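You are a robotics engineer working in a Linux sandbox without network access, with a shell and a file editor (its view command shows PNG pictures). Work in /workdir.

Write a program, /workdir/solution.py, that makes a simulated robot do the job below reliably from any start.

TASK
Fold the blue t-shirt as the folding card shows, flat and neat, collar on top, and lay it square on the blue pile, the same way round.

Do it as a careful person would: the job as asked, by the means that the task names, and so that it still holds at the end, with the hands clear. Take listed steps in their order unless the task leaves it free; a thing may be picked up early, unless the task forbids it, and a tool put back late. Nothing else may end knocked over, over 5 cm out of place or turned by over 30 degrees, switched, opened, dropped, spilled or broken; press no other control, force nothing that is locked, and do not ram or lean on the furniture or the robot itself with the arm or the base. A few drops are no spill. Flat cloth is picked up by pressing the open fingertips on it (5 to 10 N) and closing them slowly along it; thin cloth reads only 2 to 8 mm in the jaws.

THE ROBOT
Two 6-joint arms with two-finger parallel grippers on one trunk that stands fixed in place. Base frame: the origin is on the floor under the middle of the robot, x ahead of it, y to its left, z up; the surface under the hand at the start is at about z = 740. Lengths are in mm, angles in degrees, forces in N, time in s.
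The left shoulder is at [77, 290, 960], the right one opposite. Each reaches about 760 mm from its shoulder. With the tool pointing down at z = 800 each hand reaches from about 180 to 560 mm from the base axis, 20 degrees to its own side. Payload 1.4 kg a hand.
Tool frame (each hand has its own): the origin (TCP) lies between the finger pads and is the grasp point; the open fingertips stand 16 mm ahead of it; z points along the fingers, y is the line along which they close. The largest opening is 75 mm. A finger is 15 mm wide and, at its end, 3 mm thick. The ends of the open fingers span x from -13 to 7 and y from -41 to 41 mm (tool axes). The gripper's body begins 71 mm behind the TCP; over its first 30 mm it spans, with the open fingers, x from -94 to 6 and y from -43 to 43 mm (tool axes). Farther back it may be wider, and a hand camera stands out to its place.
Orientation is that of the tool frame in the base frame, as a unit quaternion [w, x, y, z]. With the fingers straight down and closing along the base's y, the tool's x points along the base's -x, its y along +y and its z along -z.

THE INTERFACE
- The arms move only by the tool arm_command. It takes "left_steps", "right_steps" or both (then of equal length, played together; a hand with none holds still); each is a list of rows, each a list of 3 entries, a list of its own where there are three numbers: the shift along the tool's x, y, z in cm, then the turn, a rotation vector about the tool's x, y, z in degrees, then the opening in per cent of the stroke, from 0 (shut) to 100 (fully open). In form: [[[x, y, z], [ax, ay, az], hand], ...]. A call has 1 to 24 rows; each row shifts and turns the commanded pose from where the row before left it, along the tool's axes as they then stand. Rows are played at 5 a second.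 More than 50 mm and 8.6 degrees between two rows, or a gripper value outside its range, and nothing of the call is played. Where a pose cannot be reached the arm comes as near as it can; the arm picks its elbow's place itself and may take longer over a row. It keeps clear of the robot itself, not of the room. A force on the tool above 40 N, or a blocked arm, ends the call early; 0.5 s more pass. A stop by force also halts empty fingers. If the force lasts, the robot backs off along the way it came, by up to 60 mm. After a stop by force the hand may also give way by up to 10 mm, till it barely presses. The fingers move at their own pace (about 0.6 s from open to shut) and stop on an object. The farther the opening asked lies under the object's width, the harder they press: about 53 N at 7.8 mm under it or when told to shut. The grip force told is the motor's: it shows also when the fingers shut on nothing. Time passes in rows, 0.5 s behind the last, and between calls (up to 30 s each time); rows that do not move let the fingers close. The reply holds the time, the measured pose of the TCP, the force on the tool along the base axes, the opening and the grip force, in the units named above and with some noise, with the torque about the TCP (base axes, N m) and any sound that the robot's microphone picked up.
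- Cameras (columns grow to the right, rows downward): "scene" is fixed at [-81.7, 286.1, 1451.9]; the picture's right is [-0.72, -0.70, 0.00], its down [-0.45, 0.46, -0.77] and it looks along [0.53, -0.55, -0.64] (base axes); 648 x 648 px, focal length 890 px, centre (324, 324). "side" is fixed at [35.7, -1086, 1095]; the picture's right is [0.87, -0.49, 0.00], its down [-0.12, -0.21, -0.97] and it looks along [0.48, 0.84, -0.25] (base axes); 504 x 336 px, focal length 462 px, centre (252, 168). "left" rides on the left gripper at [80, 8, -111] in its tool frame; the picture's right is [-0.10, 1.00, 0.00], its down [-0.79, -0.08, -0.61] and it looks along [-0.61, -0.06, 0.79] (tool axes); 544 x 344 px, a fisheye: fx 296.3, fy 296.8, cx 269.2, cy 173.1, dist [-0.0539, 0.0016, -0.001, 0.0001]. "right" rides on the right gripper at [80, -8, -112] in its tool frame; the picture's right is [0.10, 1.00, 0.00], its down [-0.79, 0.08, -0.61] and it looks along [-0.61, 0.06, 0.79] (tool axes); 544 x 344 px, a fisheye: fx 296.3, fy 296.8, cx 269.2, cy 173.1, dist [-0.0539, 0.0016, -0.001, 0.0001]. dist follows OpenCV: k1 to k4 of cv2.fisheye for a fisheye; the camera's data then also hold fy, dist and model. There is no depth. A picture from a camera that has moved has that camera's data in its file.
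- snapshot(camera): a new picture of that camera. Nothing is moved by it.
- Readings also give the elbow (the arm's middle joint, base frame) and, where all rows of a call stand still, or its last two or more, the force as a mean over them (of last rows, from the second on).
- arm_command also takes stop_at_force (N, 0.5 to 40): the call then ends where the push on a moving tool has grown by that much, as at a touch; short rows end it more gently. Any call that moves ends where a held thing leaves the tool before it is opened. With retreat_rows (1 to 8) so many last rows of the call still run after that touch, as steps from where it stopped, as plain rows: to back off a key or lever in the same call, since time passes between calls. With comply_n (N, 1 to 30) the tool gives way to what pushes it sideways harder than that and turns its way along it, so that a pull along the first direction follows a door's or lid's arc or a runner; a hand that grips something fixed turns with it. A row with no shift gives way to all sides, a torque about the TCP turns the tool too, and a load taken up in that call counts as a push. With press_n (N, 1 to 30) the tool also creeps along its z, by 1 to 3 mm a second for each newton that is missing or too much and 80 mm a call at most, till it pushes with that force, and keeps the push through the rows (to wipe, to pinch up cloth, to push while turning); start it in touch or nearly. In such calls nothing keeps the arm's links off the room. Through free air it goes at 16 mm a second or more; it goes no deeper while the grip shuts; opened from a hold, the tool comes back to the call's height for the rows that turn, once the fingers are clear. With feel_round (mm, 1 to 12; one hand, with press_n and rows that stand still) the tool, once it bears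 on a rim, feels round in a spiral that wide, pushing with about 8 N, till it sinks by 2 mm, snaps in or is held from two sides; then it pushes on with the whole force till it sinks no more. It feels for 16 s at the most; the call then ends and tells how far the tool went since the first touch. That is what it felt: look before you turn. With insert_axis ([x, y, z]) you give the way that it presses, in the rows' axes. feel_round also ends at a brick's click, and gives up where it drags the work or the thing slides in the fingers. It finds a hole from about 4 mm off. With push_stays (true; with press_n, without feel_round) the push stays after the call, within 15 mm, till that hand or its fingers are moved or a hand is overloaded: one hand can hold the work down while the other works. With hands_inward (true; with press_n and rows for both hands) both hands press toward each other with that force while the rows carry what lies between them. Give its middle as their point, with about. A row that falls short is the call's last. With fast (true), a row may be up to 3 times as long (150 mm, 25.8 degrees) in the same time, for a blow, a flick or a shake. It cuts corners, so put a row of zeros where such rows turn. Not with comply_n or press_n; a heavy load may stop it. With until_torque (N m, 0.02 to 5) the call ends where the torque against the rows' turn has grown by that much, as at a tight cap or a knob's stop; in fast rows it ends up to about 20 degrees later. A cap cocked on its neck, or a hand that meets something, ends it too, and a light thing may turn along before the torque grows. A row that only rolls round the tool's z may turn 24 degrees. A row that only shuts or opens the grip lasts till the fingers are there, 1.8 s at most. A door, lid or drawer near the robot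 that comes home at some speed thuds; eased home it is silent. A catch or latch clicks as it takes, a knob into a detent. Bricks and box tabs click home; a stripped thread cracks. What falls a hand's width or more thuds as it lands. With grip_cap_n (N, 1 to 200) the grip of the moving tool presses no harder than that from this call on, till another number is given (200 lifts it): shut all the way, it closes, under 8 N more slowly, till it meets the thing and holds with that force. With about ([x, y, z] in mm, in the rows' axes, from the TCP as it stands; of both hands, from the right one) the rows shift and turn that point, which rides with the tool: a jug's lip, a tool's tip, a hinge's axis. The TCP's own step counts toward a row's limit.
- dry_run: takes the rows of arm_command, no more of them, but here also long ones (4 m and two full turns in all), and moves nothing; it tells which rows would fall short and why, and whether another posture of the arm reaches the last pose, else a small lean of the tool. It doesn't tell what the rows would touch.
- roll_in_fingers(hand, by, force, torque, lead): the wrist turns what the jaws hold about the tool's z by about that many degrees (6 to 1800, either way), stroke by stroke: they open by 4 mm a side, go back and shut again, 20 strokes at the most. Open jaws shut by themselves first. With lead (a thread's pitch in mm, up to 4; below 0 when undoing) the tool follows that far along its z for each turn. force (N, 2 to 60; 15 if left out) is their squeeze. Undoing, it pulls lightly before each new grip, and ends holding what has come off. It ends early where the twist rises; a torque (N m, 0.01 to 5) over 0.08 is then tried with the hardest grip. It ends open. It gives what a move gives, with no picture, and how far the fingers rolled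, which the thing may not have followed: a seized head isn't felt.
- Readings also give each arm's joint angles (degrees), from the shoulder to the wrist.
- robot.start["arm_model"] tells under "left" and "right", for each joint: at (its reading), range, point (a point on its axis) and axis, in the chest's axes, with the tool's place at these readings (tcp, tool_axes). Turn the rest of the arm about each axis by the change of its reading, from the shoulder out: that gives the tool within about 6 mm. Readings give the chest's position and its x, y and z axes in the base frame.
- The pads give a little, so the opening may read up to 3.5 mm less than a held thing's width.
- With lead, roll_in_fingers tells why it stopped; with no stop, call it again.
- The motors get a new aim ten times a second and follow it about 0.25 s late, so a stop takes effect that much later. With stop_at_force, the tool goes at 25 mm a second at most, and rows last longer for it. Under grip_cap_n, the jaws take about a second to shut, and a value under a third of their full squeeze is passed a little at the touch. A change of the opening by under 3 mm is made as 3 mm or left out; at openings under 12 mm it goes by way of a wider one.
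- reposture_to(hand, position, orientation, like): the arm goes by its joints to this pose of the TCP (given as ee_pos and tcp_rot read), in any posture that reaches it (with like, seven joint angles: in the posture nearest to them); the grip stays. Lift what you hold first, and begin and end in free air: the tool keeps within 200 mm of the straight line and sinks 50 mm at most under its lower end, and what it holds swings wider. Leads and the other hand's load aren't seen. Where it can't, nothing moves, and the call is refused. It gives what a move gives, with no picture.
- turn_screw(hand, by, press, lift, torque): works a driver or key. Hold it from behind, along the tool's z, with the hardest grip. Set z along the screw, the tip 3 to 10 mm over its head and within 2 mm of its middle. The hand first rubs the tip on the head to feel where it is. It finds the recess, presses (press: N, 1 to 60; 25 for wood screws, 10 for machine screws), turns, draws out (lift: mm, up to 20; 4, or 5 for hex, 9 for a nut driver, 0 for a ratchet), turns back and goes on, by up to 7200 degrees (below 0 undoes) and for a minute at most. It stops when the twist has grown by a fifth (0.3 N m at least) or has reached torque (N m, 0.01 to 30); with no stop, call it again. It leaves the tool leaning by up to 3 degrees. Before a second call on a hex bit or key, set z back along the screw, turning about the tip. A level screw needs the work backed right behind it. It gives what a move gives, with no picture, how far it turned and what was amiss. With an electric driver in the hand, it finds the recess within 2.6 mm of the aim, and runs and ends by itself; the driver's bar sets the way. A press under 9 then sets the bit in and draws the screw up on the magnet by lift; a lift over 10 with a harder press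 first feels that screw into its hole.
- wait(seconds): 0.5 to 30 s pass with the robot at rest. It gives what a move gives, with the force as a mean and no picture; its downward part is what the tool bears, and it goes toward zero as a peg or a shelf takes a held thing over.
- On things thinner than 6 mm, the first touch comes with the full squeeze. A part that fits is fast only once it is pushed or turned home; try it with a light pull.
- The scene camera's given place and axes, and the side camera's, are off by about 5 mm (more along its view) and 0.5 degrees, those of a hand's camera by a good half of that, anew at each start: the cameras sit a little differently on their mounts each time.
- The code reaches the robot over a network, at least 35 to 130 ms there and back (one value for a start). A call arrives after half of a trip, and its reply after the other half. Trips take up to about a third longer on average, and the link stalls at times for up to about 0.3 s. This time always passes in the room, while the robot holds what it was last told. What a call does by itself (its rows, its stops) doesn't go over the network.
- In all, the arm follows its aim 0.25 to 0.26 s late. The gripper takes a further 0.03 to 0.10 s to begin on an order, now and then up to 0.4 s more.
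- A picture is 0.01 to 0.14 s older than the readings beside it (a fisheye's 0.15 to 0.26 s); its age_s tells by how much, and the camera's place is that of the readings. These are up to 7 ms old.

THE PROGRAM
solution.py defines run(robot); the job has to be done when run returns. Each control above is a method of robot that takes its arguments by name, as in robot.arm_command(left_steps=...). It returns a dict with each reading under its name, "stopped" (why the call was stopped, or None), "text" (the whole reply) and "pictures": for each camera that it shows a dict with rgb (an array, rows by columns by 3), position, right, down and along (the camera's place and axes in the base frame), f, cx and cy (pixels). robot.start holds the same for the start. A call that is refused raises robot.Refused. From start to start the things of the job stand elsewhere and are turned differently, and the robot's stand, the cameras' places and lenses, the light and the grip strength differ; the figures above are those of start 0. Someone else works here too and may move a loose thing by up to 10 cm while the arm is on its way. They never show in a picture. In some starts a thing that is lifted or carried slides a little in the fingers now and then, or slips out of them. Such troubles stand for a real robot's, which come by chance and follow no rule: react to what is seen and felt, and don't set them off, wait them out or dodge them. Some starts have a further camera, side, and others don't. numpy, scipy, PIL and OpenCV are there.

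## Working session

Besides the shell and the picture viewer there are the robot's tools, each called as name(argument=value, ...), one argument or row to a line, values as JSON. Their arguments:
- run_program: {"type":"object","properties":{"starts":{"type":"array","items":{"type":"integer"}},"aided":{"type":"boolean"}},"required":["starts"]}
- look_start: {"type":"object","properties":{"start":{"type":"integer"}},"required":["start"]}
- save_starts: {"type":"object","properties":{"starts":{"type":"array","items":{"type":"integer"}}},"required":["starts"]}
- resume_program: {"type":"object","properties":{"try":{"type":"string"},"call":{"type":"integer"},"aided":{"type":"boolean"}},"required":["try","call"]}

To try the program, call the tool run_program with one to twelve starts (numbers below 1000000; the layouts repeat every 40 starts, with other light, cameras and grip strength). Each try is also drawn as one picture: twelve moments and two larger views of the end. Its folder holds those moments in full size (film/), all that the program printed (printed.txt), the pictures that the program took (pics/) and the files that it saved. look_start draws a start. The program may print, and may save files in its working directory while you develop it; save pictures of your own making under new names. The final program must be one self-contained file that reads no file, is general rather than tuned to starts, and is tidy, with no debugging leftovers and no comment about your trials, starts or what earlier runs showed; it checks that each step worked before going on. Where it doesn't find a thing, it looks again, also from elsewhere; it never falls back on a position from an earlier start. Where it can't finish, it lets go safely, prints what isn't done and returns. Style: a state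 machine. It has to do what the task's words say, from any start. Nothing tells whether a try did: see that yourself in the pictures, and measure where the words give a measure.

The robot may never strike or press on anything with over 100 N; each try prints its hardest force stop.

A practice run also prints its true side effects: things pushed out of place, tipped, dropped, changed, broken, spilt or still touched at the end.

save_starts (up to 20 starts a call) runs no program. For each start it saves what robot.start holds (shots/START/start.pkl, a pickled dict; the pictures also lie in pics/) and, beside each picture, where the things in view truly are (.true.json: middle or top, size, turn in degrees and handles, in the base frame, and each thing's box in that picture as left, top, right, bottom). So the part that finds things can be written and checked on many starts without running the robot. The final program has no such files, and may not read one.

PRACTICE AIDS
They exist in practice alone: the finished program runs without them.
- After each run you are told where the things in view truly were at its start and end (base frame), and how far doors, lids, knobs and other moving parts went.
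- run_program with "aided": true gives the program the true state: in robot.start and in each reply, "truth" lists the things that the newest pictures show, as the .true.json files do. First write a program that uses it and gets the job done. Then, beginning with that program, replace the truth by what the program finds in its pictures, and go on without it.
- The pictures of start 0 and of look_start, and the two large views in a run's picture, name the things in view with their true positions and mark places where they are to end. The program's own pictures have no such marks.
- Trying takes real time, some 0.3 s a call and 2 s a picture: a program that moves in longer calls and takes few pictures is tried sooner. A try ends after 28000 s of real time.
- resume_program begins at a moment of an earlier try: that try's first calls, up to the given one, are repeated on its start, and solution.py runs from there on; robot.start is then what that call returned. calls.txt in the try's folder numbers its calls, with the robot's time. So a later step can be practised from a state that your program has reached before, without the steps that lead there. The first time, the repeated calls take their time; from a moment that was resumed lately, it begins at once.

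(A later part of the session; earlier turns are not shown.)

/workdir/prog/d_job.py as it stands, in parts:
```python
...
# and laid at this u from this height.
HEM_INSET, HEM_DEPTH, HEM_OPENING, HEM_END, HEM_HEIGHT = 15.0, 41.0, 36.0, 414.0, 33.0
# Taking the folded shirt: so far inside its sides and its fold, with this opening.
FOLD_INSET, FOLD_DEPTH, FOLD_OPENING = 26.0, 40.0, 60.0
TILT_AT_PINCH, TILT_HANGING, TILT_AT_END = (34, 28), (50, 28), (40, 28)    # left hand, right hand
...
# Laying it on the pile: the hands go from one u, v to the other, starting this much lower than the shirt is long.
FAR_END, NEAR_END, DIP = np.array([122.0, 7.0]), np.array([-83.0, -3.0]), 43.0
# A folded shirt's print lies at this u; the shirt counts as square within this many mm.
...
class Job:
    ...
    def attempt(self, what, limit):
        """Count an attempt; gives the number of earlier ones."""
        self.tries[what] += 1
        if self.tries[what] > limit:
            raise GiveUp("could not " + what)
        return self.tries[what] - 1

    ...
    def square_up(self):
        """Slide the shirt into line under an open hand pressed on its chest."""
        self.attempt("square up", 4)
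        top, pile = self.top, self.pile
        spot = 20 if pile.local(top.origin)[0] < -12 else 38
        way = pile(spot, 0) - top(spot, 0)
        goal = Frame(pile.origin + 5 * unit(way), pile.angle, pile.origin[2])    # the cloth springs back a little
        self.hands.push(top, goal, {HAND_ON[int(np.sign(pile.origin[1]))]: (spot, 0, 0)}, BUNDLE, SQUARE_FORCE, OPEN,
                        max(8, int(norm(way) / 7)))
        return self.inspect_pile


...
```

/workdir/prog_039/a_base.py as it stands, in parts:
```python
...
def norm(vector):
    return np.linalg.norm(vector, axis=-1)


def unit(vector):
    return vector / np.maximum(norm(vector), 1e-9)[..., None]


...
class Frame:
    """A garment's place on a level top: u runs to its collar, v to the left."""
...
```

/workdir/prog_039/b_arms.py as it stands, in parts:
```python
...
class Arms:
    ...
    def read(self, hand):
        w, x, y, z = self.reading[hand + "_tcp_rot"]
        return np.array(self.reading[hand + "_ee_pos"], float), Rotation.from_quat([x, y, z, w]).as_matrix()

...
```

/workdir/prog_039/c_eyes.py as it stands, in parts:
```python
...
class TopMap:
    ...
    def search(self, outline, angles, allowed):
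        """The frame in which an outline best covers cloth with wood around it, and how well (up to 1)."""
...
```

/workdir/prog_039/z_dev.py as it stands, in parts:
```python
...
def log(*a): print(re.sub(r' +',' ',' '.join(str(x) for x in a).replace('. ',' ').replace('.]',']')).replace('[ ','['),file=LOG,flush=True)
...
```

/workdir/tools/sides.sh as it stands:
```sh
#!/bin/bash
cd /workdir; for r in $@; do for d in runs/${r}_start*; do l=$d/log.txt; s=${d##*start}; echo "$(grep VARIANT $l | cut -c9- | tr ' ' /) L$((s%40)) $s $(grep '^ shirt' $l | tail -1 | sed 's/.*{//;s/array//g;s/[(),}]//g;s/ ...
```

```bash
cd /workdir && cat > tools/t56.py <<'E'
# square-up pushes: asked and achieved
import re,glob,sys,numpy as np,ast
rows=[]
for run in sys.argv[1:]:
  for l in sorted(glob.glob('/workdir/runs/%s_start*/log.txt'%run)):
    t=open(l).read(); s=l.split('start')[1].split('/')[0]
    blocks=re.split(r'^== ',t,flags=re.M); prev=None; k=0
    for b in blocks:
        name=b.split()[0] if b.strip() else ''
        m=re.search(r'T (?:FINAL|lay) own (\[.*?\]\]) neck (\[.*?\]) corners (\[.*?\]\])',b)
        if name=='square_up':
            p=re.findall(r'#\d+ (?:bear|push) t\d+ \| r \[(\S+) (\S+) \S+\] A\[(\S+)[^e]*e\[(\S+) (\S+) ',b); p=np.array(p,float)
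            if len(p)>2:
                nb=len(re.findall(r'#\d+ bear',b)); a=p[nb]; e=p[-1]; d=(e[:2]+e[3:])-(a[:2]+a[3:]); ang=np.radians(e[2]); R=np.array([[np.cos(ang),np.sin(ang)],[-np.sin(ang),np.cos(ang)]])
                push=(R@(e[:2]-a[:2]),R@d); k+=1
            else: push=None
        if m:
            own,neck,c=(np.array(ast.literal_eval(x),float) for x in m.groups())
            near=c[c[:,0]<0].mean(0); far=c[c[:,0]>0].mean(0) if (c[:,0]>0).any() else neck[:2]
            cur=(neck,near,far,own[:,:2].mean(0))
            if name=='inspect_pile' and k and prev is not None and push is not None:
                f=lambda v:'%4d%4d'%(round(v[0]),round(v[1]))
                print(run,'%4s'%s,k,'ask',f(push[0]),'hand',f(push[1]),'| neck',f(neck-prev[0]),'z%3d'%neck[2],'far',f(far-prev[2]),'near',f(near-prev[1]),'under',f(cur[3]-prev[3]),'| near at',int(near[0]))
            prev=cur
E
python3 tools/t56.py 034 035 037 038 039
```

```text
035  206 1 ask    5  30 hand    8  30 | neck   10  27 z  2 far    6  23 near    2  -1 under    5  20 | near at -114
035  206 2 ask    0  11 hand    3   7 | neck    2   3 z  2 far    0   4 near    0   0 under    0   3 | near at -114
035  209 1 ask   58 -16 hand   82 -23 | neck   55 -16 z  2 far   55 -13 near   32  -4 under   24  -2 | near at -119
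035  209 2 ask    0 -22 hand    5 -26 | neck   -4 -20 z  2 far    3 -18 near    6   2 under    4  -6 | near at -113
035  210 1 ask    0  24 hand    3  20 | neck    7  17 z  2 far    3  17 near    0  -2 under    3  12 | near at -102
035  213 1 ask   40 -21 hand   62 -24 | neck   37 -19 z  2 far   23 -14 near   28   6 under   16  -3 | near at -112
035  216 1 ask   41  -6 hand   63  -7 | neck   33  -2 z  3 far   36  -4 near   18  -4 under   16   0 | near at -124
035  219 1 ask    0  22 hand    3  21 | neck    6  20 z  2 far    4  20 near    2  -2 under    1  11 | near at -111
035  219 2 ask    0  15 hand    2  12 | neck   -3   7 z  2 far    2   7 near    0   0 under    0   2 | near at -111
035  219 3 ask    0  16 hand    2  13 | neck    0  12 z  2 far    2  12 near    1  -3 under    1   7 | near at -110
035  220 1 ask  132 -27 hand  168 -34 | neck  127 -30 z  2 far  134 -16 near  -51 -20 under   53 -14 | near at -197
035  220 2 ask   16   0 hand   12   0 | neck    9   6 z  2 far    6   3 near    0   1 under    0   1 | near at -197
035  220 3 ask   18  -2 hand   12  -4 | neck    6  -1 z  2 far    8   2 near    0   1 under    0   0 | near at -197
035  221 1 ask   31   4 hand   55   5 | neck    8   7 z  2 far   20   3 near   16   4 under    4   6 | near at -115
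035  222 1 ask   68 -23 hand   92 -24 | neck   67 -18 z  2 far   68 -10 near    4   0 under   24  -5 | near at -148
035  222 2 ask   23   9 hand   20   9 | neck   11   5 z  2 far   10  -2 near    3  -4 under    2   2 | near at -145
035  222 3 ask   13   4 hand    5   4 | neck    0   1 z  2 far    1   1 near    0   0 under    0   0 | near at -144
035  222 4 ask   14   2 hand    6   2 | neck    1   2 z  2 far    0   2 near   -1   0 under    0   1 | near at -145
035  226 1 ask    1  17 hand    3  16 | neck    7  16 z  2 far    6  14 near   -1   0 under    1   7 | near at -115
035  230 1 ask    1  16 hand    2  13 | neck    6   7 z  2 far    0   0 near    1   0 under    0   1 | near at -109
035  230 2 ask    1  16 hand    4  16 | neck   -1   9 z  2 far    2   7 near    1   0 under    0   2 | near at -108
035  233 1 ask    0  13 hand    2  12 | neck    2   9 z  0 far    0   6 near    0   0 under    1   0 | near at -103
037  249 1 ask   38   5 hand   40   4 | neck   29   1 z  2 far   24   6 near   21   1 under   11   2 | near at -123
037  249 2 ask   15   5 hand   14   6 | neck    6   4 z  2 far    6   4 near    4  -2 under    2   1 | near at -118
037  253 1 ask   26  -4 hand   30  -5 | neck   23  -4 z  2 far   14  -3 near    8   2 under    9  -1 | near at -121
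037  253 2 ask   13  -5 hand   15  -6 | neck    7  -1 z  2 far    3  -2 near    2   0 under    0   0 | near at -119
037  256 1 ask   30   1 hand   33   0 | neck    3  -3 z  2 far   18  -4 near   14  -1 under    6   2 | near at -114
037  259 1 ask    1  25 hand    2  22 | neck    4  23 z  2 far    4  18 near   -2  -2 under    1  12 | near at -110
037  259 2 ask    0  12 hand    1   8 | neck    1   8 z  2 far   -2   4 near    4   3 under    1   4 | near at -107
037  260 1 ask  118 -26 hand  145 -30 | neck   57 -12 z  2 far   57 -12 near   26 -22 under    7  -4 | near at -96
037  260 2 ask   76  -4 hand   94  -6 | neck   54  -7 z  2 far   42   8 near  -64   4 under   16   3 | near at -160
037  260 3 ask   38  -6 hand   41  -8 | neck   27 -14 z  2 far   29 -14 near   10   3 under   13  -2 | near at -150
037  260 4 ask   25  -6 hand   22  -5 | neck    8  -4 z  2 far    8  -2 near    6  -3 under    5   0 | near at -144
037  262 1 ask   67 -24 hand   70 -25 | neck   70 -22 z  2 far   64 -20 near   42  -6 under   62 -19 | near at -122
037  262 2 ask   16  13 hand   13  15 | neck   11  11 z  2 far    4  11 near    6  -2 under    8  10 | near at -115
037  279 1 ask   40  -9 hand   38  -9 | neck   30  -9 z  3 far   28 -10 near   24   6 under   26 -10 | near at -125
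037  279 2 ask   13  -6 hand    3  -2 | neck    2  -1 z  2 far    3  -1 near    1   1 under    1  -1 | near at -124
037  375 1 ask   12 -10 hand    7  -8 | neck   10  -2 z  4 far    3  -2 near    1   0 under    1  -2 | near at -103
038   13 1 ask   27  -3 hand   27  -4 | neck   16  -1 z  2 far   14  -1 near    9  -3 under    9  -2 | near at -113
038   14 1 ask    6 -14 hand    4 -14 | neck    6 -11 z  2 far    2  -8 near    0  -1 under    3  -9 | near at -107
038   16 1 ask   26   1 hand   20   2 | neck   12  -1 z  2 far    6  -2 near    3   0 under    4   0 | near at -118
038   16 2 ask   17   4 hand   14   5 | neck    9  -1 z  2 far    6   0 near    4   2 under    1   0 | near at -114
038  206 1 ask    2  19 hand    4  21 | neck    5  21 z  5 far  -14   5 near   -2   0 under    4  16 | near at -112
038   22 1 ask   50 -17 hand   57 -19 | neck   30 -16 z  3 far   54 -22 near   36  -1 under   50 -19 | near at -94
038  220 1 ask   80 -28 hand  100 -34 | neck   68 -30 z  2 far   54  62 near  -12 -56 under   40 -14 | near at -145
038  220 2 ask   32  -8 hand   39 -11 | neck   11  -4 z  2 far    3  18 near    3   6 under    5  -2 | near at -142
038  220 3 ask   20 -10 hand   22 -11 | neck    3  -3 z  2 far    2  -2 near    1   0 under    1  -1 | near at -141
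038  220 4 ask   18  -9 hand   19  -9 | neck    2  -2 z  2 far    2  -1 near    1   0 under    0   0 | near at -140
038  233 1 ask    3  14 hand    4  16 | neck    3  10 z  2 far    0   6 near   -1   0 under    0   4 | near at -107
038  277 1 ask   10  11 hand    7  12 | neck    4   6 z  6 far    2   5 near    0   0 under    4   2 | near at -109
038  281 1 ask    1 -13 hand    0 -10 | neck    3  -6 z  2 far    0  -5 near    0   0 under    0  -2 | near at -103
038  281 2 ask    1 -11 hand    0  -6 | neck    0  -1 z  2 far    0  -2 near    0   0 under    0   0 | near at -103
038  281 3 ask    1 -10 hand    0  -6 | neck    0  -1 z  2 far    0  -1 near    0  -1 under    0  -1 | near at -103
038   33 1 ask   19 -10 hand   13 -10 | neck    6  -4 z  5 far    4  -6 near    2  -2 under    4  -1 | near at -109
038   33 2 ask   14  -7 hand   12  -6 | neck    6  -3 z  3 far    2  -2 near    1   0 under    2   0 | near at -108
038   33 3 ask    8 -10 hand    3  -7 | neck    1  -1 z  3 far    1  -2 near    0   0 under    0   0 | near at -108
038   62 1 ask   55 -20 hand   65 -22 | neck   52 -23 z  2 far   52 -24 near   18  -9 under   46 -17 | near at -119
038   62 2 ask   10  16 hand    8  17 | neck    9  16 z  2 far    8  18 near    6  -2 under    6  12 | near at -114
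039  290 1 ask   17   9 hand   17  12 | neck    5   7 z 11 far    0   0 near    0   0 under    4   2 | near at -115
039  299 1 ask    3  16 hand    3  13 | neck   10  13 z  2 far    3  10 near    1  -2 under    2   8 | near at -108
039  300 1 ask   85 -27 hand  113 -33 | neck   53 -23 z  2 far   36  52 near  -36 -41 under   10   1 | near at -149
039  300 2 ask   35  -7 hand   40  -7 | neck   31 -13 z  2 far   22  -4 near    2   4 under    9   0 | near at -148
039  300 3 ask   20  -5 hand   15  -3 | neck    4  -2 z  2 far    4  -2 near    0   2 under    2   0 | near at -147
039  300 4 ask   19  -6 hand   14  -4 | neck    2  -1 z  2 far    2  -1 near   -1  -1 under    0   0 | near at -148
039  302 1 ask   60 -21 hand   65 -21 | neck   49 -21 z  2 far   50 -20 near   24  -4 under   49 -18 | near at -109
039  302 2 ask    0  20 hand    1  17 | neck    6   9 z  2 far    4   5 near   -1   0 under    1   1 | near at -110
039  302 3 ask    1  13 hand    1  10 | neck   -1   8 z  2 far    0   7 near    0   1 under    0   1 | near at -110
039  302 4 ask    3  13 hand    2  12 | neck    1   6 z  5 far    0   5 near    0   0 under    0   1 | near at -110
039  303 1 ask    0  16 hand    3  14 | neck    3  17 z  2 far    4  15 near    0   0 under    1  11 | near at -97
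039  319 1 ask   26  -1 hand   26  -3 | neck    8  -2 z  2 far    6  -2 near    2  -2 under    4  -1 | near at -133
039  319 2 ask   20   1 hand   14   1 | neck    1   0 z  2 far    2   0 near    1   0 under    0   0 | near at -132
039  319 3 ask   19   0 hand   10   1 | neck    0   1 z  2 far    1   0 near    0   0 under    1   0 | near at -131
039  319 4 ask   17  -3 hand    7  -1 | neck    0  -1 z  2 far    0   0 near    0   0 under    0   0 | near at -132
```

```bash
cd /workdir && cat prog/c_eyes.py
```

```text
# --------------------------------------------------------------------------
# Seeing: outlines of blue cloth against the wooden top
# --------------------------------------------------------------------------

# Half of the spread shirt: u from the hem, v from its middle.
HALF_SHIRT = np.array([(0, 166.5), (265, 167), (251, 206), (254, 211), (341, 256), (348, 253), (378, 208),
                       (402, 167), (418, 125), (428, 96), (437, 70), (451, 54), (440, 32), (435, 0)], float)
SHIRT_LENGTH = 451.0
FOLDED_SIZE = np.array([218.0, 172.0, 183.0])    # length, width at the fold, width at the shoulders
PILE_HEIGHT = 63.0
PRINT_HEIGHT = 20.0                              # of a folded shirt's top over what it lies on
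# Corners of a hull round one finger, in tool axes, y counted from its pad.
FINGER_HULL = np.array([(10, -2, 19), (10, 6, 19), (-16, -2, 19), (-16, 6, 19),
                        (0, -2, -45), (-95, -2, -45), (-15, 27, -45), (-50, 50, -40)], float)

MAP_STEP = 4.0
MAP_CELLS = np.stack(np.meshgrid(np.arange(100, 960, MAP_STEP), np.arange(-760, 760, MAP_STEP), indexing="ij"), -1)


def shirt_outline(folded=(), left=(92, 92), right=(92, 92)):
    """The shirt with the named sides folded in, to these half widths at hem and shoulder."""
    halves = []
    for side, (hem, shoulder) in ((1, left), (-1, right)):
        half = np.vstack([(0, hem), (428, shoulder), HALF_SHIRT[-3:]]) if side in folded else HALF_SHIRT
        halves.append(half * [1, side])
    return np.vstack([halves[0], halves[1][-2::-1]])


def shirt_solid(frame, folded=(), left=(92, 92), right=(92, 92)):
    """Level sections through the shirt; a folded side is a round loop."""
    sections = [(frame.place(shirt_outline(folded, np.subtract(left, 3), np.subtract(right, 3))), TABLE + height)
                for height in (1, 5)]
    for side in folded:
        hem, shoulder = left if side > 0 else right
        for inset, height in ((0, 10), (4, 18)):
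            flap = np.array([(2, 40), (2, hem - inset), (420, shoulder - inset), (420, 40)]) * [1, side]
            sections.append((frame.place(flap), TABLE + height))
    return sections


def folded_outline(size=FOLDED_SIZE, inset=0.0):
    """A folded shirt about its middle."""
    end, fold, shoulder = np.asarray(size) / 2 - inset
    half = np.array([(-end, fold - 20), (8 - end, fold - 4), (22 - end, fold), (end - 24, shoulder),
                     (end - 16, shoulder - 3), (end, 51), (end - 9, 27), (end - 11, 0)])
    return np.vstack([half, half[-2::-1] * [1, -1]])


def bundle_solid(frame, size):
    return [(frame.place(folded_outline(size, inset)), frame.origin[2] + height)
            for inset, height in ((2, 4), (0, 13), (7, 25))]


def pile_solid(frame):
    return [(frame.place(folded_outline(FOLDED_SIZE, 1)), TABLE + height) for height in (7, PILE_HEIGHT - 6)]


class View:
    """A picture: where its camera stands, and which of its pixels are cloth or wood."""

    def __init__(self, camera, picture, pivot, pivot_axes, levers=np.zeros((6, 0)), fingers=()):
        self.camera, self.lens, self.pivot, self.pivot_axes = camera, picture, pivot, pivot_axes
        self.levers = np.c_[levers, np.eye(6)]
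        self.origin = np.array(picture["position"], float)
        self.axes = np.array([picture["right"], picture["down"], picture["along"]], float)
        image = cv2.GaussianBlur(picture["rgb"].astype(np.float32), (0, 0), 0.8) + 4
        red, green, blue = cv2.split(image)
        hue = np.log(blue / red)
        self.cloth = ((hue > 0.2) & (blue > 22)).astype(np.uint8)
        self.wood = ((hue < -0.55) & (red > 1.08 * green)).astype(np.uint8)
        self.white = ((hue > -0.45) & (red > 1.9 * np.median(np.r_[red[self.cloth > 0], 60]))).astype(np.uint8)
        self.shown = np.ones_like(self.cloth)
        for finger in fingers:
            hull = cv2.convexHull(np.round(self.pixels(pivot + finger @ pivot_axes.T)).astype(np.int32))
            for mask in (self.cloth, self.wood, self.white, self.shown):
                cv2.fillConvexPoly(mask, hull, 0)
        self.rim = self.directions(self.rim_pixels(blue - red))

    def rim_pixels(self, blueness):
        """Where cloth borders on wood, to a fraction of a pixel."""
        def level(mask):
            core = cv2.erode(mask, np.ones((3, 3))).astype(np.float32)
            return cv2.blur(blueness * core, (11, 11)) / (cv2.blur(core, (11, 11)) + 1e-6)

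        border = (cv2.dilate(self.cloth, np.ones((7, 7))) & cv2.dilate(self.wood, np.ones((7, 7)))) > 0
        excess = blueness - (level(self.cloth) + level(self.wood)) / 2
        here, found = excess[:-1, :-1], []
        for there, step in ((excess[1:, :-1], (0, 1)), (excess[:-1, 1:], (1, 0))):
            row, column = np.nonzero((here * there < 0) & border[:-1, :-1] & (abs(here - there) > 3))
            found.append(np.c_[column, row] + np.outer(here[row, column] / (here - there)[row, column], step))
        return np.vstack(found)

    def intrinsics(self):
        lens = self.lens
        return np.array([lens["f"], lens.get("fy", lens["f"])]), np.array([lens["cx"], lens["cy"]])

    def distortion(self, angle):
        return 1 + np.polyval(np.r_[self.lens["dist"][::-1], 0], angle ** 2)

    def directions(self, pixels):
        """Lines of sight through pixels, in the camera's axes."""
        focal, centre = self.intrinsics()
        flat = (pixels - centre) / focal
        if self.lens.get("model") != "fisheye":
            return unit(np.c_[flat, np.ones(len(flat))])
        angle = radius = norm(flat)
        for _ in range(6):
            angle = radius / self.distortion(angle)
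        return np.c_[unit(flat) * np.sin(angle)[:, None], np.cos(angle)]

    def pixels(self, points):
        local = (points - self.origin) @ self.axes.T
        angle = np.minimum(np.arctan2(norm(local[..., :2]), local[..., 2]), 1.4)
        radius = angle * self.distortion(angle) if self.lens.get("model") == "fisheye" else np.tan(angle)
        focal, centre = self.intrinsics()
        return (centre + focal * unit(local[..., :2]) * radius[..., None]).astype(np.float32)

    def sample(self, mask, cells, level):
        """A mask's values at the places x, y on a level; zero outside the picture."""
        pixels = self.pixels(np.dstack([cells, np.full(cells.shape[:2], level)]))
        return cv2.remap(mask, pixels[..., 0], pixels[..., 1], cv2.INTER_NEAREST) > 0

    def corrected(self, error):
        """Origin and axes after an error: joint offsets, if any, then a turn about the pivot and a shift."""
        error = self.levers[:, -len(error):] @ error
        spin = turn(self.pivot_axes @ error[:3])
        return self.pivot + spin @ (self.origin - self.pivot) + self.pivot_axes @ error[3:], self.axes @ spin.T

    def correct(self, error):
        self.origin, self.axes = self.corrected(error)

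    def on_level(self, directions, level, error=np.zeros(6)):
        """Where lines of sight meet a level."""
        origin, axes = self.corrected(error)
        rays = directions @ axes
        return origin[:2] + rays[:, :2] * ((level - origin[2]) / np.minimum(rays[:, 2], -1e-3))[:, None]


class TopMap:
    """What the views show on a level, seen from above.  Wood in any one view is bare table."""

    def __init__(self, views, level=TABLE + 3):
        self.wood = np.any([view.sample(view.wood, MAP_CELLS, level) for view in views], 0)
        self.cloth = np.any([view.sample(view.cloth, MAP_CELLS, level) for view in views], 0) & ~self.wood

    @staticmethod
    def covered(polygon, margin=0.0):
        """The cells under a polygon and within a margin of it."""
        mask = np.zeros(MAP_CELLS.shape[:2], np.uint8)
        cv2.fillPoly(mask, [np.round((polygon - MAP_CELLS[0, 0])[:, ::-1] / MAP_STEP).astype(np.int32)], 1)
        return cv2.distanceTransform(1 - mask, cv2.DIST_L2, 5) * MAP_STEP <= margin

    def search(self, outline, angles, allowed):
        """The frame in which an outline best covers cloth with wood around it, and how well (up to 1)."""
        evidence = self.cloth.astype(np.float32) - self.wood
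        size = int((norm(outline).max() + 45) / MAP_STEP)
        cells = np.stack(np.meshgrid(*[np.arange(-size, size + 1) * MAP_STEP] * 2, indexing="ij"), -1)
        best = None, -np.inf
        for angle in angles:
            mask = np.zeros(cells.shape[:2], np.uint8)
            corners = Frame((0, 0), angle).place(outline)[:, ::-1] / MAP_STEP + size
            cv2.fillPoly(mask, [np.round(corners).astype(np.int32)], 1)
            ring = (cv2.distanceTransform(1 - mask, cv2.DIST_L2, 5) * MAP_STEP <= 40) & (mask == 0)
            kernel = (mask / mask.sum() - ring / ring.sum()).astype(np.float32) / 2
            score = np.where(allowed, cv2.filter2D(evidence, -1, kernel, borderType=cv2.BORDER_CONSTANT), -1)
            cell = np.unravel_index(score.argmax(), score.shape)
            if score[cell] > best[1]:
                best = Frame(MAP_CELLS[cell], angle), score[cell]
        return best


def front_edge(mask):
    """A frame on the straight front edge of a patch of the map, with u pointing into the patch."""
    mask = cv2.morphologyEx(np.uint8(mask), cv2.MORPH_OPEN, np.ones((3, 3))) > 0
    columns = np.nonzero(mask.any(0))[0]
    fronts = MAP_CELLS[mask.argmax(0)[columns], columns]
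    best = None, -1
    for angle in np.arange(-25, 25.1, 0.5):
        depth = fronts @ toward(angle)[:2]
        support = np.sum(depth < depth.min() + 7)
        if support > best[1]:
            best = Frame(toward(angle) * (depth.min() + 3), angle), support
    return best[0]


def find_card(views, allowed):
    """The folding card, a large pale thing that stands on the table."""
    pale = np.any([view.sample(view.white, MAP_CELLS, TABLE) for view in views], 0)
    pale = cv2.morphologyEx(np.uint8(pale & allowed), cv2.MORPH_CLOSE, np.ones((7, 7)))
    patch = cv2.connectedComponents(cv2.morphologyEx(pale, cv2.MORPH_OPEN, np.ones((3, 3))))[1]
    areas = np.bincount(patch[patch > 0], minlength=1) * MAP_STEP ** 2
    if areas.max() < 150 ** 2:
        return NO_CARD
    card = patch == areas.argmax()
    edge = front_edge(card)
    u, v = edge.local(MAP_CELLS[card]).T
    left, right = v[u < 16].max(), v[u < 16].min()
    return Card(edge.moved(0, (left + right) / 2), (left - right) / 2 + MAP_STEP)


def find_print(view, pile, height):
    """u, v and turn of the print on the pile's top shirt, at this height over it; None if there is none."""
    steps = np.arange(-120.0, 121.0, 1.5)
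    cells = pile.place(np.stack(np.meshgrid(steps, steps), -1))
    cloth, white, shown = (view.sample(mask, cells, pile.origin[2] + height)
                           for mask in (view.cloth, view.white, view.shown))
    shirt = cv2.morphologyEx(np.uint8(cloth & ~white), cv2.MORPH_CLOSE, np.ones((15, 15)))
    printed = white & (cv2.erode(shirt | ~shown, np.ones((7, 7))) > 0)
    if printed.sum() < 250:
        return None
    patch = cv2.connectedComponents(cv2.dilate(np.uint8(printed), np.ones((11, 11))))[1]
    points = cells[printed & (patch == np.bincount(patch[printed]).argmax())]

    def line_contrast(angle):
        counts = np.bincount((pile.moved(0, 0, angle).local(points)[:, 0] / 3 + 60).astype(int))
        return np.sum(np.diff(counts) ** 2) + np.sum(counts ** 2)

    frame = pile.moved(0, 0, max(range(-25, 26), key=line_contrast))
    middle = frame(*np.percentile(frame.local(points), (1, 99), 0).mean(0))
    return np.r_[pile.local(middle), frame.angle - pile.angle]


def overhangs(views, pile):
    """How far cloth stands out over the pile's left and right shoulder and its near end; nan where not seen."""
    views = sorted(views, key=lambda view: -pile.local(view.origin)[1])
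    left, right = (pile.local(view.on_level(view.rim, pile.origin[2] - 6)) for view in (views[0], views[-1]))
    found = []
    for out, along, first, last, edge in ((left[:, 1], left[:, 0], 35, 92, 92), (-right[:, 1], right[:, 0], 35, 92, 92),
                                          (*(np.vstack([left, right]) * (-1, 1)).T, -40, 40, 117)):
        beyond = out[(along > first) & (along < last) & (abs(out - edge - 20) < 55)] - edge
        found.append(np.percentile(beyond, 80) if len(beyond) > 5 else np.nan)
    return found


STEADY_VIEW = {"hand": (0.7, 0.7, 0.7, 2.5, 2.5, 2), "fixed": (0.15, 0.15, 0.15, 1.5, 1.5, 1.5)}
UNKNOWN_VIEW = {"hand": (0.7, 0.5, 0.5, 1.4, 1.6, 3.2, 0.3, 0.3, 0.3, 2.5, 2.5, 2.5), "fixed": (0.4, 0.4, 0.4, 4, 4, 4)}
USUAL_HAND_ERROR = (0, 0.4, 0, 0.25, 0, 0, 0, -0.65, 0, 2.8, 0, -6)    # from the sag of arm and camera


def fit_solid(views, model, spread, view_spread=STEADY_VIEW, gates=(32, 18, 10), trust=1.3):
    """Fit a solid to the rims in the views.

    model(x) gives the solid's sections as (polygon, level); x starts at zero and is expected within
    spread.  Each camera may be off by view_spread; trust (per mm) weighs a view's misses against that.
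    Gives x and the cameras' errors.
    """
    cameras = sorted({view.camera for view in views})
    spreads = [spread] + [view_spread["hand" if name in HANDS else "fixed"] for name in cameras]
    scale = np.concatenate(spreads)

    def errors(x):
        return dict(zip(cameras, np.split(x, np.cumsum(list(map(len, spreads))))[1:]))

    def misses(x, rims):
        sections, error = model(x[:len(spread)]), errors(x)
        return [np.min([signed_distance(polygon, view.on_level(rim, level, error[view.camera]))
                        for polygon, level in sections], 0) for view, rim in zip(views, rims)]

    x = np.zeros(len(scale))
    near = [view.rim[abs(miss) < 2 * gates[0]] for view, miss in zip(views, misses(x, [v.rim for v in views]))]
    near = [rim[::len(rim) // 160 + 1] for rim in near]
    for gate in gates:
        rims = [rim[abs(miss) < gate] for rim, miss in zip(near, misses(x, near))]

        def residuals(x):
            return np.concatenate([3 * trust * soften(miss / 3) / np.sqrt(max(len(miss), 60))
                                   for miss in misses(x, rims)] + [x / scale])

        x = least_squares(residuals, x, x_scale=scale, max_nfev=12).x
    return x[:len(spread)], errors(x)


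def soften(residual):
    """Residuals whose squares grow only linearly far out, so that stray points count less."""
    return residual / (1 + residual ** 2) ** 0.25


class Eyes:
    """Takes pictures and keeps what is known of the cameras' errors."""

    def __init__(self, robot, arms):
        self.robot, self.arms = robot, arms
        self.error = {**{hand: np.array(USUAL_HAND_ERROR, float) for hand in HANDS}, "scene": np.zeros(6)}

    def view(self, camera):
        picture = self.robot.snapshot(camera=camera)["pictures"][camera]
        if camera in HANDS:
            finger = FINGER_HULL + (0, self.arms.gap(camera) / 2, 0)
            view = View(camera, picture, *self.arms.read(camera), self.arms.levers(camera),
                        (finger, finger * [1, -1, 1]))
        else:
            view = View(camera, picture, np.array(picture["position"], float), np.eye(3))
        view.correct(self.error[camera])
        return view

    def learn(self, views, errors):
        """Keep the errors found; the arms allow for their joints' offsets from now on."""
        for view in views:
            view.correct(errors[view.camera])
        for camera, error in errors.items():
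            self.error[camera] = self.error[camera] + error
            if camera in HANDS:
                self.arms.offsets[camera] = self.error[camera][:6]

    def side_views(self, middle):
        """Pictures from both hands, turned to look at a place from its left and its right."""
        x, y = np.clip(middle[0] - 40, 340, 420), np.clip(middle[1], -120, 120)
        self.arms.travel({hand: Way(np.array([x, y + 260 * SIDE[hand], TABLE + 170]), (-90 * SIDE[hand], 22, 0), OPEN)
                          for hand in HANDS})
        self.arms.move({hand: [self.arms.way[hand]] * 2 for hand in HANDS})
        return [self.view(hand) for hand in HANDS]

    def overview(self, near_edge, middle, height=200.0):
        """Pictures from both hands, held over the near edge of something, and of the scene."""
        x, y = np.clip(near_edge + 20, 240, 470), np.clip(middle, -120, 120)
        self.arms.travel({hand: Way(np.array([x, y + 135 * SIDE[hand], TABLE + height]), (0, 0, 0), OPEN)
                          for hand in HANDS})
        return [self.view(camera) for camera in self.error]
```

```bash
cd /workdir && python3 tools/rv.py v/r39.png 039 "285 307 321 312 302 319" inspect_shirt:-1 && python3 -c "
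import cv2;print(cv2.imread('v/r39.png').shape)"
```

```text
(350, 1134, 3)
```

View /workdir/v/r39.png

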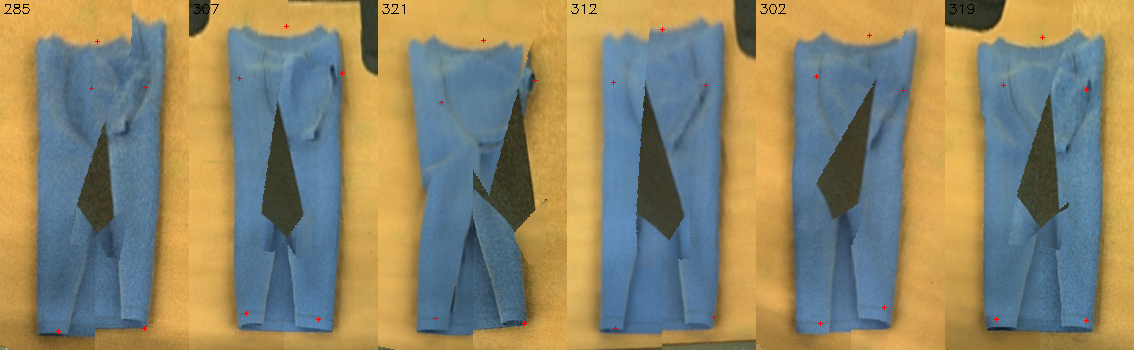

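```bash
cd /workdir && for r in 030 031 032 033 034 035 036 037 038; do echo "$r $(grep -h -E '^CREASE' $(ls -d runs/${r}_start* | head -1)/solution.py)"; done; ls var | tail; cat var/v36.py; tools/sides.sh 036 | cut -c1-150
```

```text
030 CREASE = {1: ((0.0, 69.0), (400.0, 88.0)), -1: ((0.0, 71.0), (400.0, 90.0))}  # the line over which it is laid
031 CREASE = {1: ((0.0, 76.0), (400.0, 89.0)), -1: ((0.0, 80.0), (400.0, 91.0))}  # the line over which it is laid
032 CREASE = {1: ((0.0, 73.0), (400.0, 89.0)), -1: ((0.0, 74.0), (400.0, 91.0))}  # the line over which it is laid
033 CREASE = {1: ((0.0, 73.0), (400.0, 89.0)), -1: ((0.0, 74.0), (400.0, 91.0))}  # the line over which it is laid
034 CREASE = {1: ((0.0, 73.0), (400.0, 89.0)), -1: ((0.0, 74.0), (400.0, 91.0))}  # the line over which it is laid
035 CREASE = {1: ((0.0, 56.0), (400.0, 91.0)), -1: ((0.0, 58.0), (400.0, 93.0))}
036 CREASE = {1: ((0.0, 60.0), (400.0, 91.0)), -1: ((0.0, 62.0), (400.0, 93.0))}
037 CREASE = {1: ((0.0, 60.0), (400.0, 91.0)), -1: ((0.0, 62.0), (400.0, 93.0))}
038 CREASE = {1: ((0.0, 60.0), (400.0, 91.0)), -1: ((0.0, 62.0), (400.0, 93.0))}
v26.py
v28.py
v30.py
v31.py
v32.py
v33.py
v34.py
v35.py
v36.py
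v38.py
STOP='fold_hem tuck_in'
def variant(): log('VARIANT',0)
0 L1 241  [80 89]  [90 84] None [[1 -68 8] [16 64 17] [357 -74 15] [349 47 15]] top 28
0 L10 250  [76 80]  [64 86] None [[11 -55 12] [10 64 17] [327 -83 22] [349 69 9]] top 34
0 L15 255  [81 86]  [83 83] None [[4 -32 8] [11 42 7] [359 -70 17] [359 41 17]] top 27
0 L26 266  [81 87]  [73 87] None [[17 -68 17] [11 66 8] [342 -65 16] [353 37 22]] top 30
0 L31 271  [76 90]  [68 88] None [[26 -57 7] [27 65 15] [363 -58 16] [379 51 10]] top 28
0 L33 273  [84 85]  [85 79] None [[0 -26 8] [2 59 7] [335 -65 14] [318 66 16]] top 26
0 L38 278  [81 89]  [77 89] None [[15 -80 13] [15 56 7] [344 -75 15] [352 12 18]] top 28
0 L15 295  [87 85]  [79 88] None [[18 -85 18] [4 54 7] [339 -70 16] [358 46 11]] top 29
0 L26 306  [87 87]  [91 84] None [[4 -77 7] [15 67 7] [356 -68 13] [349 34 16]] top 27
0 L33 313  [74 86]  [69 82] None [[8 -60 7] [7 43 7] [340 -72 15] [329 72 13]] top 27
0 L15 335  [74 89]  [78 87 ] None [[8 -62 7] [17 57 18] [348 -71 19] [346 58 14]] top 28
0 L33 353  [92  86]  [92 80] None [[-8 -59 9] [2 68 7] [335 -66 19] [334 23 22]] top 29
```

```bash
cd /workdir && python3 - <<'E'
p='prog/d_job.py'; s=open(p).read()
def rep(a,b):
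    global s
    assert s.count(a)==1,a
    s=s.replace(a,b)
rep("CREASE = {1: ((0.0, 60.0), (400.0, 91.0)), -1: ((0.0, 62.0), (400.0, 93.0))}","CREASE = {1: ((0.0, 63.0), (400.0, 94.0)), -1: ((0.0, 65.0), (400.0, 96.0))}")
rep("15.0, 41.0, 36.0, 414.0, 33.0","15.0, 41.0, 36.0, 409.0, 33.0")
rep("FOLD_INSET, FOLD_DEPTH, FOLD_OPENING = 26.0, 40.0, 60.0","FOLD_INSET, FOLD_DEPTH, FOLD_OPENING = 26.0, 37.0, 59.0")
rep("np.array([-83.0, -3.0]), 43.0","np.array([-84.0, -3.0]), 41.0")
rep('''        self.attempt("square up", 4)
''','''        retries = self.attempt("square up", 4)
''')
rep('''        goal = Frame(pile.origin + 5 * unit(way), pile.angle, pile.origin[2])    # the cloth springs back a little
''','''        # The layers shear before the shirt slides, most of all lengthwise, and spring back afterwards.
        slack = 5 + 2 * retries + abs(unit(way) @ pile.u) * np.clip(14 - norm(way) / 4, 0, 10)
        goal = Frame(pile.origin + slack * unit(way), pile.angle, pile.origin[2])
''')
open(p,'w').write(s)
E
tools/mk.sh var/v35.py
```

```text
(no output)
```

run_program(
  starts=[400,402,403,404,407,408,411,412,417,409,439,422],
  aided=true,
)

```text
start 400: the program ran to its end; ended at 218 s after 121 calls; force stops 0; side effects: none; picture: runs/040_start400/film.png
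truly, at the start (base frame, mm): blue t-shirt middle [465.0, -4.0, 742.0], its own corners (two of the hem, then the upper outer ends) [[268.0, -211.0, 742.0], [207.0, 117.0, 742.0], [531.0, 265.0, 743.0], [625.0, -231.0, 743.0]], the middle of its top edge [664.0, 34.0, 742.0], 100% lying open; folded blue t-shirt middle [312.0, -438.0, 792.0], turned -84.0 degrees; folded blue t-shirt middle [324.0, -433.0, 771.0], turned -83.0 degrees; folded blue t-shirt middle [318.0, -431.0, 750.0], turned -85.0 degrees; folding card middle [608.0, -539.0, 873.0], turned -100.0 degrees
truly, at the end (base frame, mm): blue t-shirt middle [281.0, -441.0, 820.0], its own corners (two of the hem, then the upper outer ends) [[364.0, -397.0, 804.0], [342.0, -506.0, 808.0], [288.0, -363.0, 817.0], [344.0, -473.0, 834.0]], the middle of its top edge [398.0, -426.0, 804.0], 23% lying open; folded blue t-shirt middle [312.0, -438.0, 792.0], turned -84.0 degrees; folded blue t-shirt middle [324.0, -433.0, 771.0], turned -82.0 degrees; folded blue t-shirt middle [318.0, -431.0, 750.0], turned -85.0 degrees; folding card middle [608.0, -539.0, 873.0], turned -100.0 degrees; grey tote middle [596.0, 600.0, 777.0], turned 0.0 degrees

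start 402: the program ran to its end; ended at 233 s after 131 calls; force stops 0; side effects: none; picture: runs/040_start402/film.png
truly, at the start (base frame, mm): blue t-shirt middle [554.0, 81.0, 742.0], its own corners (two of the hem, then the upper outer ends) [[314.0, -73.0, 742.0], [331.0, 260.0, 742.0], [682.0, 328.0, 743.0], [656.0, -176.0, 743.0]], the middle of its top edge [757.0, 71.0, 742.0], 100% lying open; folded blue t-shirt middle [461.0, -295.0, 792.0], turned -86.0 degrees; folded blue t-shirt middle [474.0, -292.0, 771.0], turned -85.0 degrees; folded blue t-shirt middle [467.0, -290.0, 750.0], turned -88.0 degrees
truly, at the end (base frame, mm): blue t-shirt middle [433.0, -290.0, 819.0], its own corners (two of the hem, then the upper outer ends) [[518.0, -215.0, 805.0], [511.0, -329.0, 820.0], [471.0, -237.0, 820.0], [475.0, -322.0, 834.0]], the middle of its top edge [539.0, -302.0, 808.0], 25% lying open; folded blue t-shirt middle [460.0, -297.0, 792.0], turned -86.0 degrees; folded blue t-shirt middle [473.0, -293.0, 771.0], turned -85.0 degrees; folded blue t-shirt middle [467.0, -290.0, 750.0], turned -88.0 degrees

start 403: the program ran to its end; ended at 253 s after 141 calls; force stops 0; side effects: none; picture: runs/040_start403/film.png
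truly, at the start (base frame, mm): blue t-shirt middle [425.0, 40.0, 742.0], its own corners (two of the hem, then the upper outer ends) [[196.0, -130.0, 742.0], [191.0, 203.0, 742.0], [533.0, 294.0, 742.0], [544.0, -210.0, 743.0]], the middle of its top edge [628.0, 44.0, 742.0], 100% lying open; folded blue t-shirt middle [378.0, -363.0, 792.0], turned -109.0 degrees; folded blue t-shirt middle [386.0, -370.0, 771.0], turned -107.0 degrees; folded blue t-shirt middle [382.0, -361.0, 750.0], turned -110.0 degrees
truly, at the end (base frame, mm): blue t-shirt middle [361.0, -361.0, 819.0], its own corners (two of the hem, then the upper outer ends) [[448.0, -365.0, 804.0], [435.0, -388.0, 818.0], [427.0, -355.0, 828.0], [399.0, -430.0, 827.0]], the middle of its top edge [467.0, -397.0, 804.0], 26% lying open; folded blue t-shirt middle [378.0, -363.0, 792.0], turned -108.0 degrees; folded blue t-shirt middle [386.0, -370.0, 771.0], turned -107.0 degrees; folded blue t-shirt middle [382.0, -361.0, 750.0], turned -110.0 degrees; folding card middle [692.0, -445.0, 873.0], turned -81.0 degrees

start 404: the program ran to its end; ended at 249 s after 142 calls; force stops 0; side effects: none; picture: runs/040_start404/film.png
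truly, at the start (base frame, mm): blue t-shirt middle [440.0, 88.0, 742.0], its own corners (two of the hem, then the upper outer ends) [[255.0, -129.0, 742.0], [175.0, 194.0, 742.0], [491.0, 361.0, 743.0], [612.0, -129.0, 743.0]], the middle of its top edge [637.0, 137.0, 742.0], 100% lying open; folded blue t-shirt middle [352.0, -346.0, 792.0], turned -79.0 degrees; folded blue t-shirt middle [364.0, -340.0, 771.0], turned -78.0 degrees; folded blue t-shirt middle [357.0, -336.0, 750.0], turned -81.0 degrees
truly, at the end (base frame, mm): blue t-shirt middle [337.0, -347.0, 814.0], its own corners (two of the hem, then the upper outer ends) [[398.0, -269.0, 804.0], [438.0, -433.0, 807.0], [390.0, -307.0, 808.0], [397.0, -373.0, 812.0]], the middle of its top edge [451.0, -315.0, 804.0], 30% lying open; folded blue t-shirt middle [352.0, -346.0, 792.0], turned -79.0 degrees; folded blue t-shirt middle [364.0, -340.0, 771.0], turned -78.0 degrees; folded blue t-shirt middle [357.0, -336.0, 750.0], turned -81.0 degrees; folding card middle [624.0, -478.0, 873.0], turned -92.0 degrees

start 407: the program ran to its end; ended at 209 s after 119 calls; force stops 0; side effects: none; picture: runs/040_start407/film.png
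truly, at the start (base frame, mm): blue t-shirt middle [447.0, 48.0, 742.0], its own corners (two of the hem, then the upper outer ends) [[206.0, -104.0, 742.0], [226.0, 228.0, 742.0], [576.0, 294.0, 743.0], [547.0, -210.0, 743.0]], the middle of its top edge [650.0, 37.0, 742.0], 100% lying open; folded blue t-shirt middle [323.0, -371.0, 792.0], turned -87.0 degrees; folded blue t-shirt middle [336.0, -370.0, 771.0], turned -86.0 degrees; folded blue t-shirt middle [330.0, -367.0, 750.0], turned -89.0 degrees
truly, at the end (base frame, mm): blue t-shirt middle [301.0, -370.0, 818.0], its own corners (two of the hem, then the upper outer ends) [[381.0, -305.0, 804.0], [383.0, -420.0, 810.0], [343.0, -333.0, 816.0], [357.0, -423.0, 836.0]], the middle of its top edge [406.0, -371.0, 804.0], 27% lying open; folded blue t-shirt middle [323.0, -371.0, 792.0], turned -87.0 degrees; folded blue t-shirt middle [336.0, -370.0, 771.0], turned -86.0 degrees; folded blue t-shirt middle [330.0, -367.0, 750.0], turned -89.0 degrees

start 408: the program ran to its end; ended at 268 s after 158 calls; force stops 0; side effects: none; picture: runs/040_start408/film.png
truly, at the start (base frame, mm): blue t-shirt middle [503.0, 103.0, 742.0], its own corners (two of the hem, then the upper outer ends) [[286.0, -82.0, 742.0], [259.0, 250.0, 742.0], [597.0, 364.0, 743.0], [639.0, -139.0, 743.0]], the middle of its top edge [705.0, 120.0, 742.0], 100% lying open; folded blue t-shirt middle [360.0, -331.0, 792.0], turned -79.0 degrees; folded blue t-shirt middle [372.0, -326.0, 771.0], turned -78.0 degrees; folded blue t-shirt middle [366.0, -322.0, 750.0], turned -80.0 degrees
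truly, at the end (base frame, mm): blue t-shirt middle [349.0, -335.0, 815.0], its own corners (two of the hem, then the upper outer ends) [[409.0, -260.0, 814.0], [441.0, -391.0, 807.0], [396.0, -304.0, 809.0], [426.0, -358.0, 815.0]], the middle of its top edge [466.0, -321.0, 804.0], 30% lying open; folded blue t-shirt middle [360.0, -331.0, 792.0], turned -79.0 degrees; folded blue t-shirt middle [372.0, -326.0, 771.0], turned -78.0 degrees; folded blue t-shirt middle [366.0, -322.0, 750.0], turned -80.0 degrees; folding card middle [702.0, -398.0, 873.0], turned -95.0 degrees

start 411: the program ran to its end; ended at 280 s after 161 calls; force stops 0; side effects: none; picture: runs/040_start411/film.png
truly, at the start (base frame, mm): blue t-shirt middle [433.0, 82.0, 742.0], its own corners (two of the hem, then the upper outer ends) [[188.0, -65.0, 742.0], [217.0, 267.0, 742.0], [569.0, 323.0, 743.0], [525.0, -179.0, 742.0]], the middle of its top edge [635.0, 64.0, 742.0], 100% lying open; folded blue t-shirt middle [308.0, -431.0, 792.0], turned -90.0 degrees; folded blue t-shirt middle [321.0, -432.0, 771.0], turned -89.0 degrees; folded blue t-shirt middle [313.0, -428.0, 750.0], turned -91.0 degrees
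truly, at the end (base frame, mm): blue t-shirt middle [291.0, -431.0, 814.0], its own corners (two of the hem, then the upper outer ends) [[363.0, -383.0, 808.0], [379.0, -480.0, 809.0], [339.0, -381.0, 818.0], [351.0, -470.0, 818.0]], the middle of its top edge [406.0, -429.0, 804.0], 27% lying open; folded blue t-shirt middle [309.0, -431.0, 792.0], turned -90.0 degrees; folded blue t-shirt middle [321.0, -432.0, 771.0], turned -89.0 degrees; folded blue t-shirt middle [313.0, -428.0, 750.0], turned -91.0 degrees; folding card middle [603.0, -519.0, 873.0], turned -91.0 degrees

start 412: the program ran to its end; ended at 236 s after 143 calls; force stops 0; side effects: none; picture: runs/040_start412/film.png
truly, at the start (base frame, mm): blue t-shirt middle [489.0, 54.0, 742.0], its own corners (two of the hem, then the upper outer ends) [[262.0, -119.0, 742.0], [253.0, 214.0, 742.0], [597.0, 310.0, 743.0], [611.0, -195.0, 743.0]], the middle of its top edge [692.0, 60.0, 742.0], 100% lying open; folded blue t-shirt middle [364.0, -386.0, 792.0], turned -77.0 degrees; folded blue t-shirt middle [376.0, -382.0, 771.0], turned -76.0 degrees; folded blue t-shirt middle [369.0, -377.0, 750.0], turned -79.0 degrees
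truly, at the end (base frame, mm): blue t-shirt middle [342.0, -393.0, 816.0], its own corners (two of the hem, then the upper outer ends) [[392.0, -320.0, 804.0], [441.0, -430.0, 808.0], [429.0, -359.0, 803.0], [400.0, -421.0, 813.0]], the middle of its top edge [456.0, -348.0, 804.0], 28% lying open; folded blue t-shirt middle [364.0, -386.0, 792.0], turned -77.0 degrees; folded blue t-shirt middle [376.0, -382.0, 771.0], turned -76.0 degrees; folded blue t-shirt middle [369.0, -376.0, 750.0], turned -79.0 degrees; folding card middle [692.0, -434.0, 873.0], turned -99.0 degrees

start 417: the program ran to its end; ended at 219 s after 130 calls; force stops 0; side effects: none; picture: runs/040_start417/film.png
truly, at the start (base frame, mm): blue t-shirt middle [438.0, 39.0, 742.0], its own corners (two of the hem, then the upper outer ends) [[205.0, -126.0, 742.0], [208.0, 207.0, 742.0], [555.0, 290.0, 743.0], [550.0, -215.0, 743.0]], the middle of its top edge [641.0, 37.0, 742.0], 100% lying open; folded blue t-shirt middle [318.0, -428.0, 792.0], turned -90.0 degrees; folded blue t-shirt middle [331.0, -429.0, 771.0], turned -89.0 degrees; folded blue t-shirt middle [322.0, -426.0, 750.0], turned -92.0 degrees
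truly, at the end (base frame, mm): blue t-shirt middle [299.0, -433.0, 814.0], its own corners (two of the hem, then the upper outer ends) [[391.0, -353.0, 811.0], [381.0, -482.0, 817.0], [362.0, -413.0, 808.0], [349.0, -466.0, 813.0]], the middle of its top edge [415.0, -450.0, 804.0], 29% lying open; folded blue t-shirt middle [318.0, -428.0, 792.0], turned -90.0 degrees; folded blue t-shirt middle [331.0, -429.0, 771.0], turned -89.0 degrees; folded blue t-shirt middle [322.0, -426.0, 750.0], turned -92.0 degrees; folding card middle [636.0, -526.0, 873.0], turned -73.0 degrees

start 409: the program ran to its end; ended at 246 s after 131 calls; force stops 0; side effects: none; picture: runs/040_start409/film.png
truly, at the start (base frame, mm): blue t-shirt middle [452.0, -28.0, 742.0], its own corners (two of the hem, then the upper outer ends) [[189.0, -138.0, 742.0], [264.0, 187.0, 742.0], [621.0, 192.0, 743.0], [507.0, -299.0, 743.0]], the middle of its top edge [650.0, -73.0, 742.0], 100% lying open; folded blue t-shirt middle [341.0, -473.0, 792.0], turned -87.0 degrees; folded blue t-shirt middle [353.0, -471.0, 771.0], turned -85.0 degrees; folded blue t-shirt middle [347.0, -468.0, 750.0], turned -88.0 degrees
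truly, at the end (base frame, mm): blue t-shirt middle [322.0, -479.0, 814.0], its own corners (two of the hem, then the upper outer ends) [[391.0, -373.0, 819.0], [392.0, -537.0, 811.0], [376.0, -428.0, 809.0], [380.0, -511.0, 817.0]], the middle of its top edge [441.0, -477.0, 804.0], 29% lying open; folded blue t-shirt middle [341.0, -473.0, 792.0], turned -86.0 degrees; folded blue t-shirt middle [354.0, -471.0, 771.0], turned -85.0 degrees; folded blue t-shirt middle [347.0, -468.0, 750.0], turned -88.0 degrees; grey tote middle [596.0, 550.0, 777.0], turned 0.0 degrees

start 439: the program ran to its end; ended at 237 s after 141 calls; force stops 0; side effects: none; picture: runs/040_start439/film.png
truly, at the start (base frame, mm): blue t-shirt middle [423.0, 45.0, 742.0], its own corners (two of the hem, then the upper outer ends) [[221.0, -157.0, 742.0], [168.0, 172.0, 742.0], [496.0, 312.0, 743.0], [577.0, -183.0, 743.0]], the middle of its top edge [623.0, 77.0, 742.0], 100% lying open; folded blue t-shirt middle [367.0, -445.0, 792.0], turned -92.0 degrees; folded blue t-shirt middle [377.0, -448.0, 771.0], turned -91.0 degrees; folded blue t-shirt middle [371.0, -444.0, 750.0], turned -94.0 degrees
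truly, at the end (base frame, mm): blue t-shirt middle [355.0, -447.0, 817.0], its own corners (two of the hem, then the upper outer ends) [[439.0, -417.0, 806.0], [446.0, -492.0, 804.0], [422.0, -390.0, 820.0], [411.0, -499.0, 819.0]], the middle of its top edge [463.0, -446.0, 804.0], 25% lying open; folded blue t-shirt middle [367.0, -445.0, 792.0], turned -92.0 degrees; folded blue t-shirt middle [377.0, -448.0, 771.0], turned -91.0 degrees; folded blue t-shirt middle [371.0, -444.0, 750.0], turned -94.0 degrees; folding card middle [685.0, -372.0, 873.0], turned -87.0 degrees

start 422: the program ran to its end; ended at 260 s after 150 calls; force stops 0; side effects: none; picture: runs/040_start422/film.png
truly, at the start (base frame, mm): blue t-shirt middle [470.0, 10.0, 742.0], its own corners (two of the hem, then the upper outer ends) [[279.0, -202.0, 742.0], [209.0, 124.0, 742.0], [529.0, 281.0, 743.0], [635.0, -212.0, 743.0]], the middle of its top edge [668.0, 53.0, 742.0], 100% lying open; folded blue t-shirt middle [364.0, -456.0, 792.0], turned -109.0 degrees; folded blue t-shirt middle [371.0, -463.0, 771.0], turned -108.0 degrees; folded blue t-shirt middle [367.0, -454.0, 750.0], turned -111.0 degrees; folding card middle [698.0, -430.0, 873.0], turned -85.0 degrees
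truly, at the end (base frame, mm): blue t-shirt middle [348.0, -459.0, 814.0], its own corners (two of the hem, then the upper outer ends) [[432.0, -400.0, 815.0], [368.0, -538.0, 818.0], [411.0, -437.0, 808.0], [403.0, -498.0, 815.0]], the middle of its top edge [463.0, -490.0, 804.0], 31% lying open; folded blue t-shirt middle [364.0, -457.0, 792.0], turned -109.0 degrees; folded blue t-shirt middle [372.0, -463.0, 771.0], turned -108.0 degrees; folded blue t-shirt middle [367.0, -454.0, 750.0], turned -111.0 degrees; folding card middle [698.0, -430.0, 873.0], turned -85.0 degrees; grey tote middle [596.0, 600.0, 777.0], turned 0.0 degrees
```

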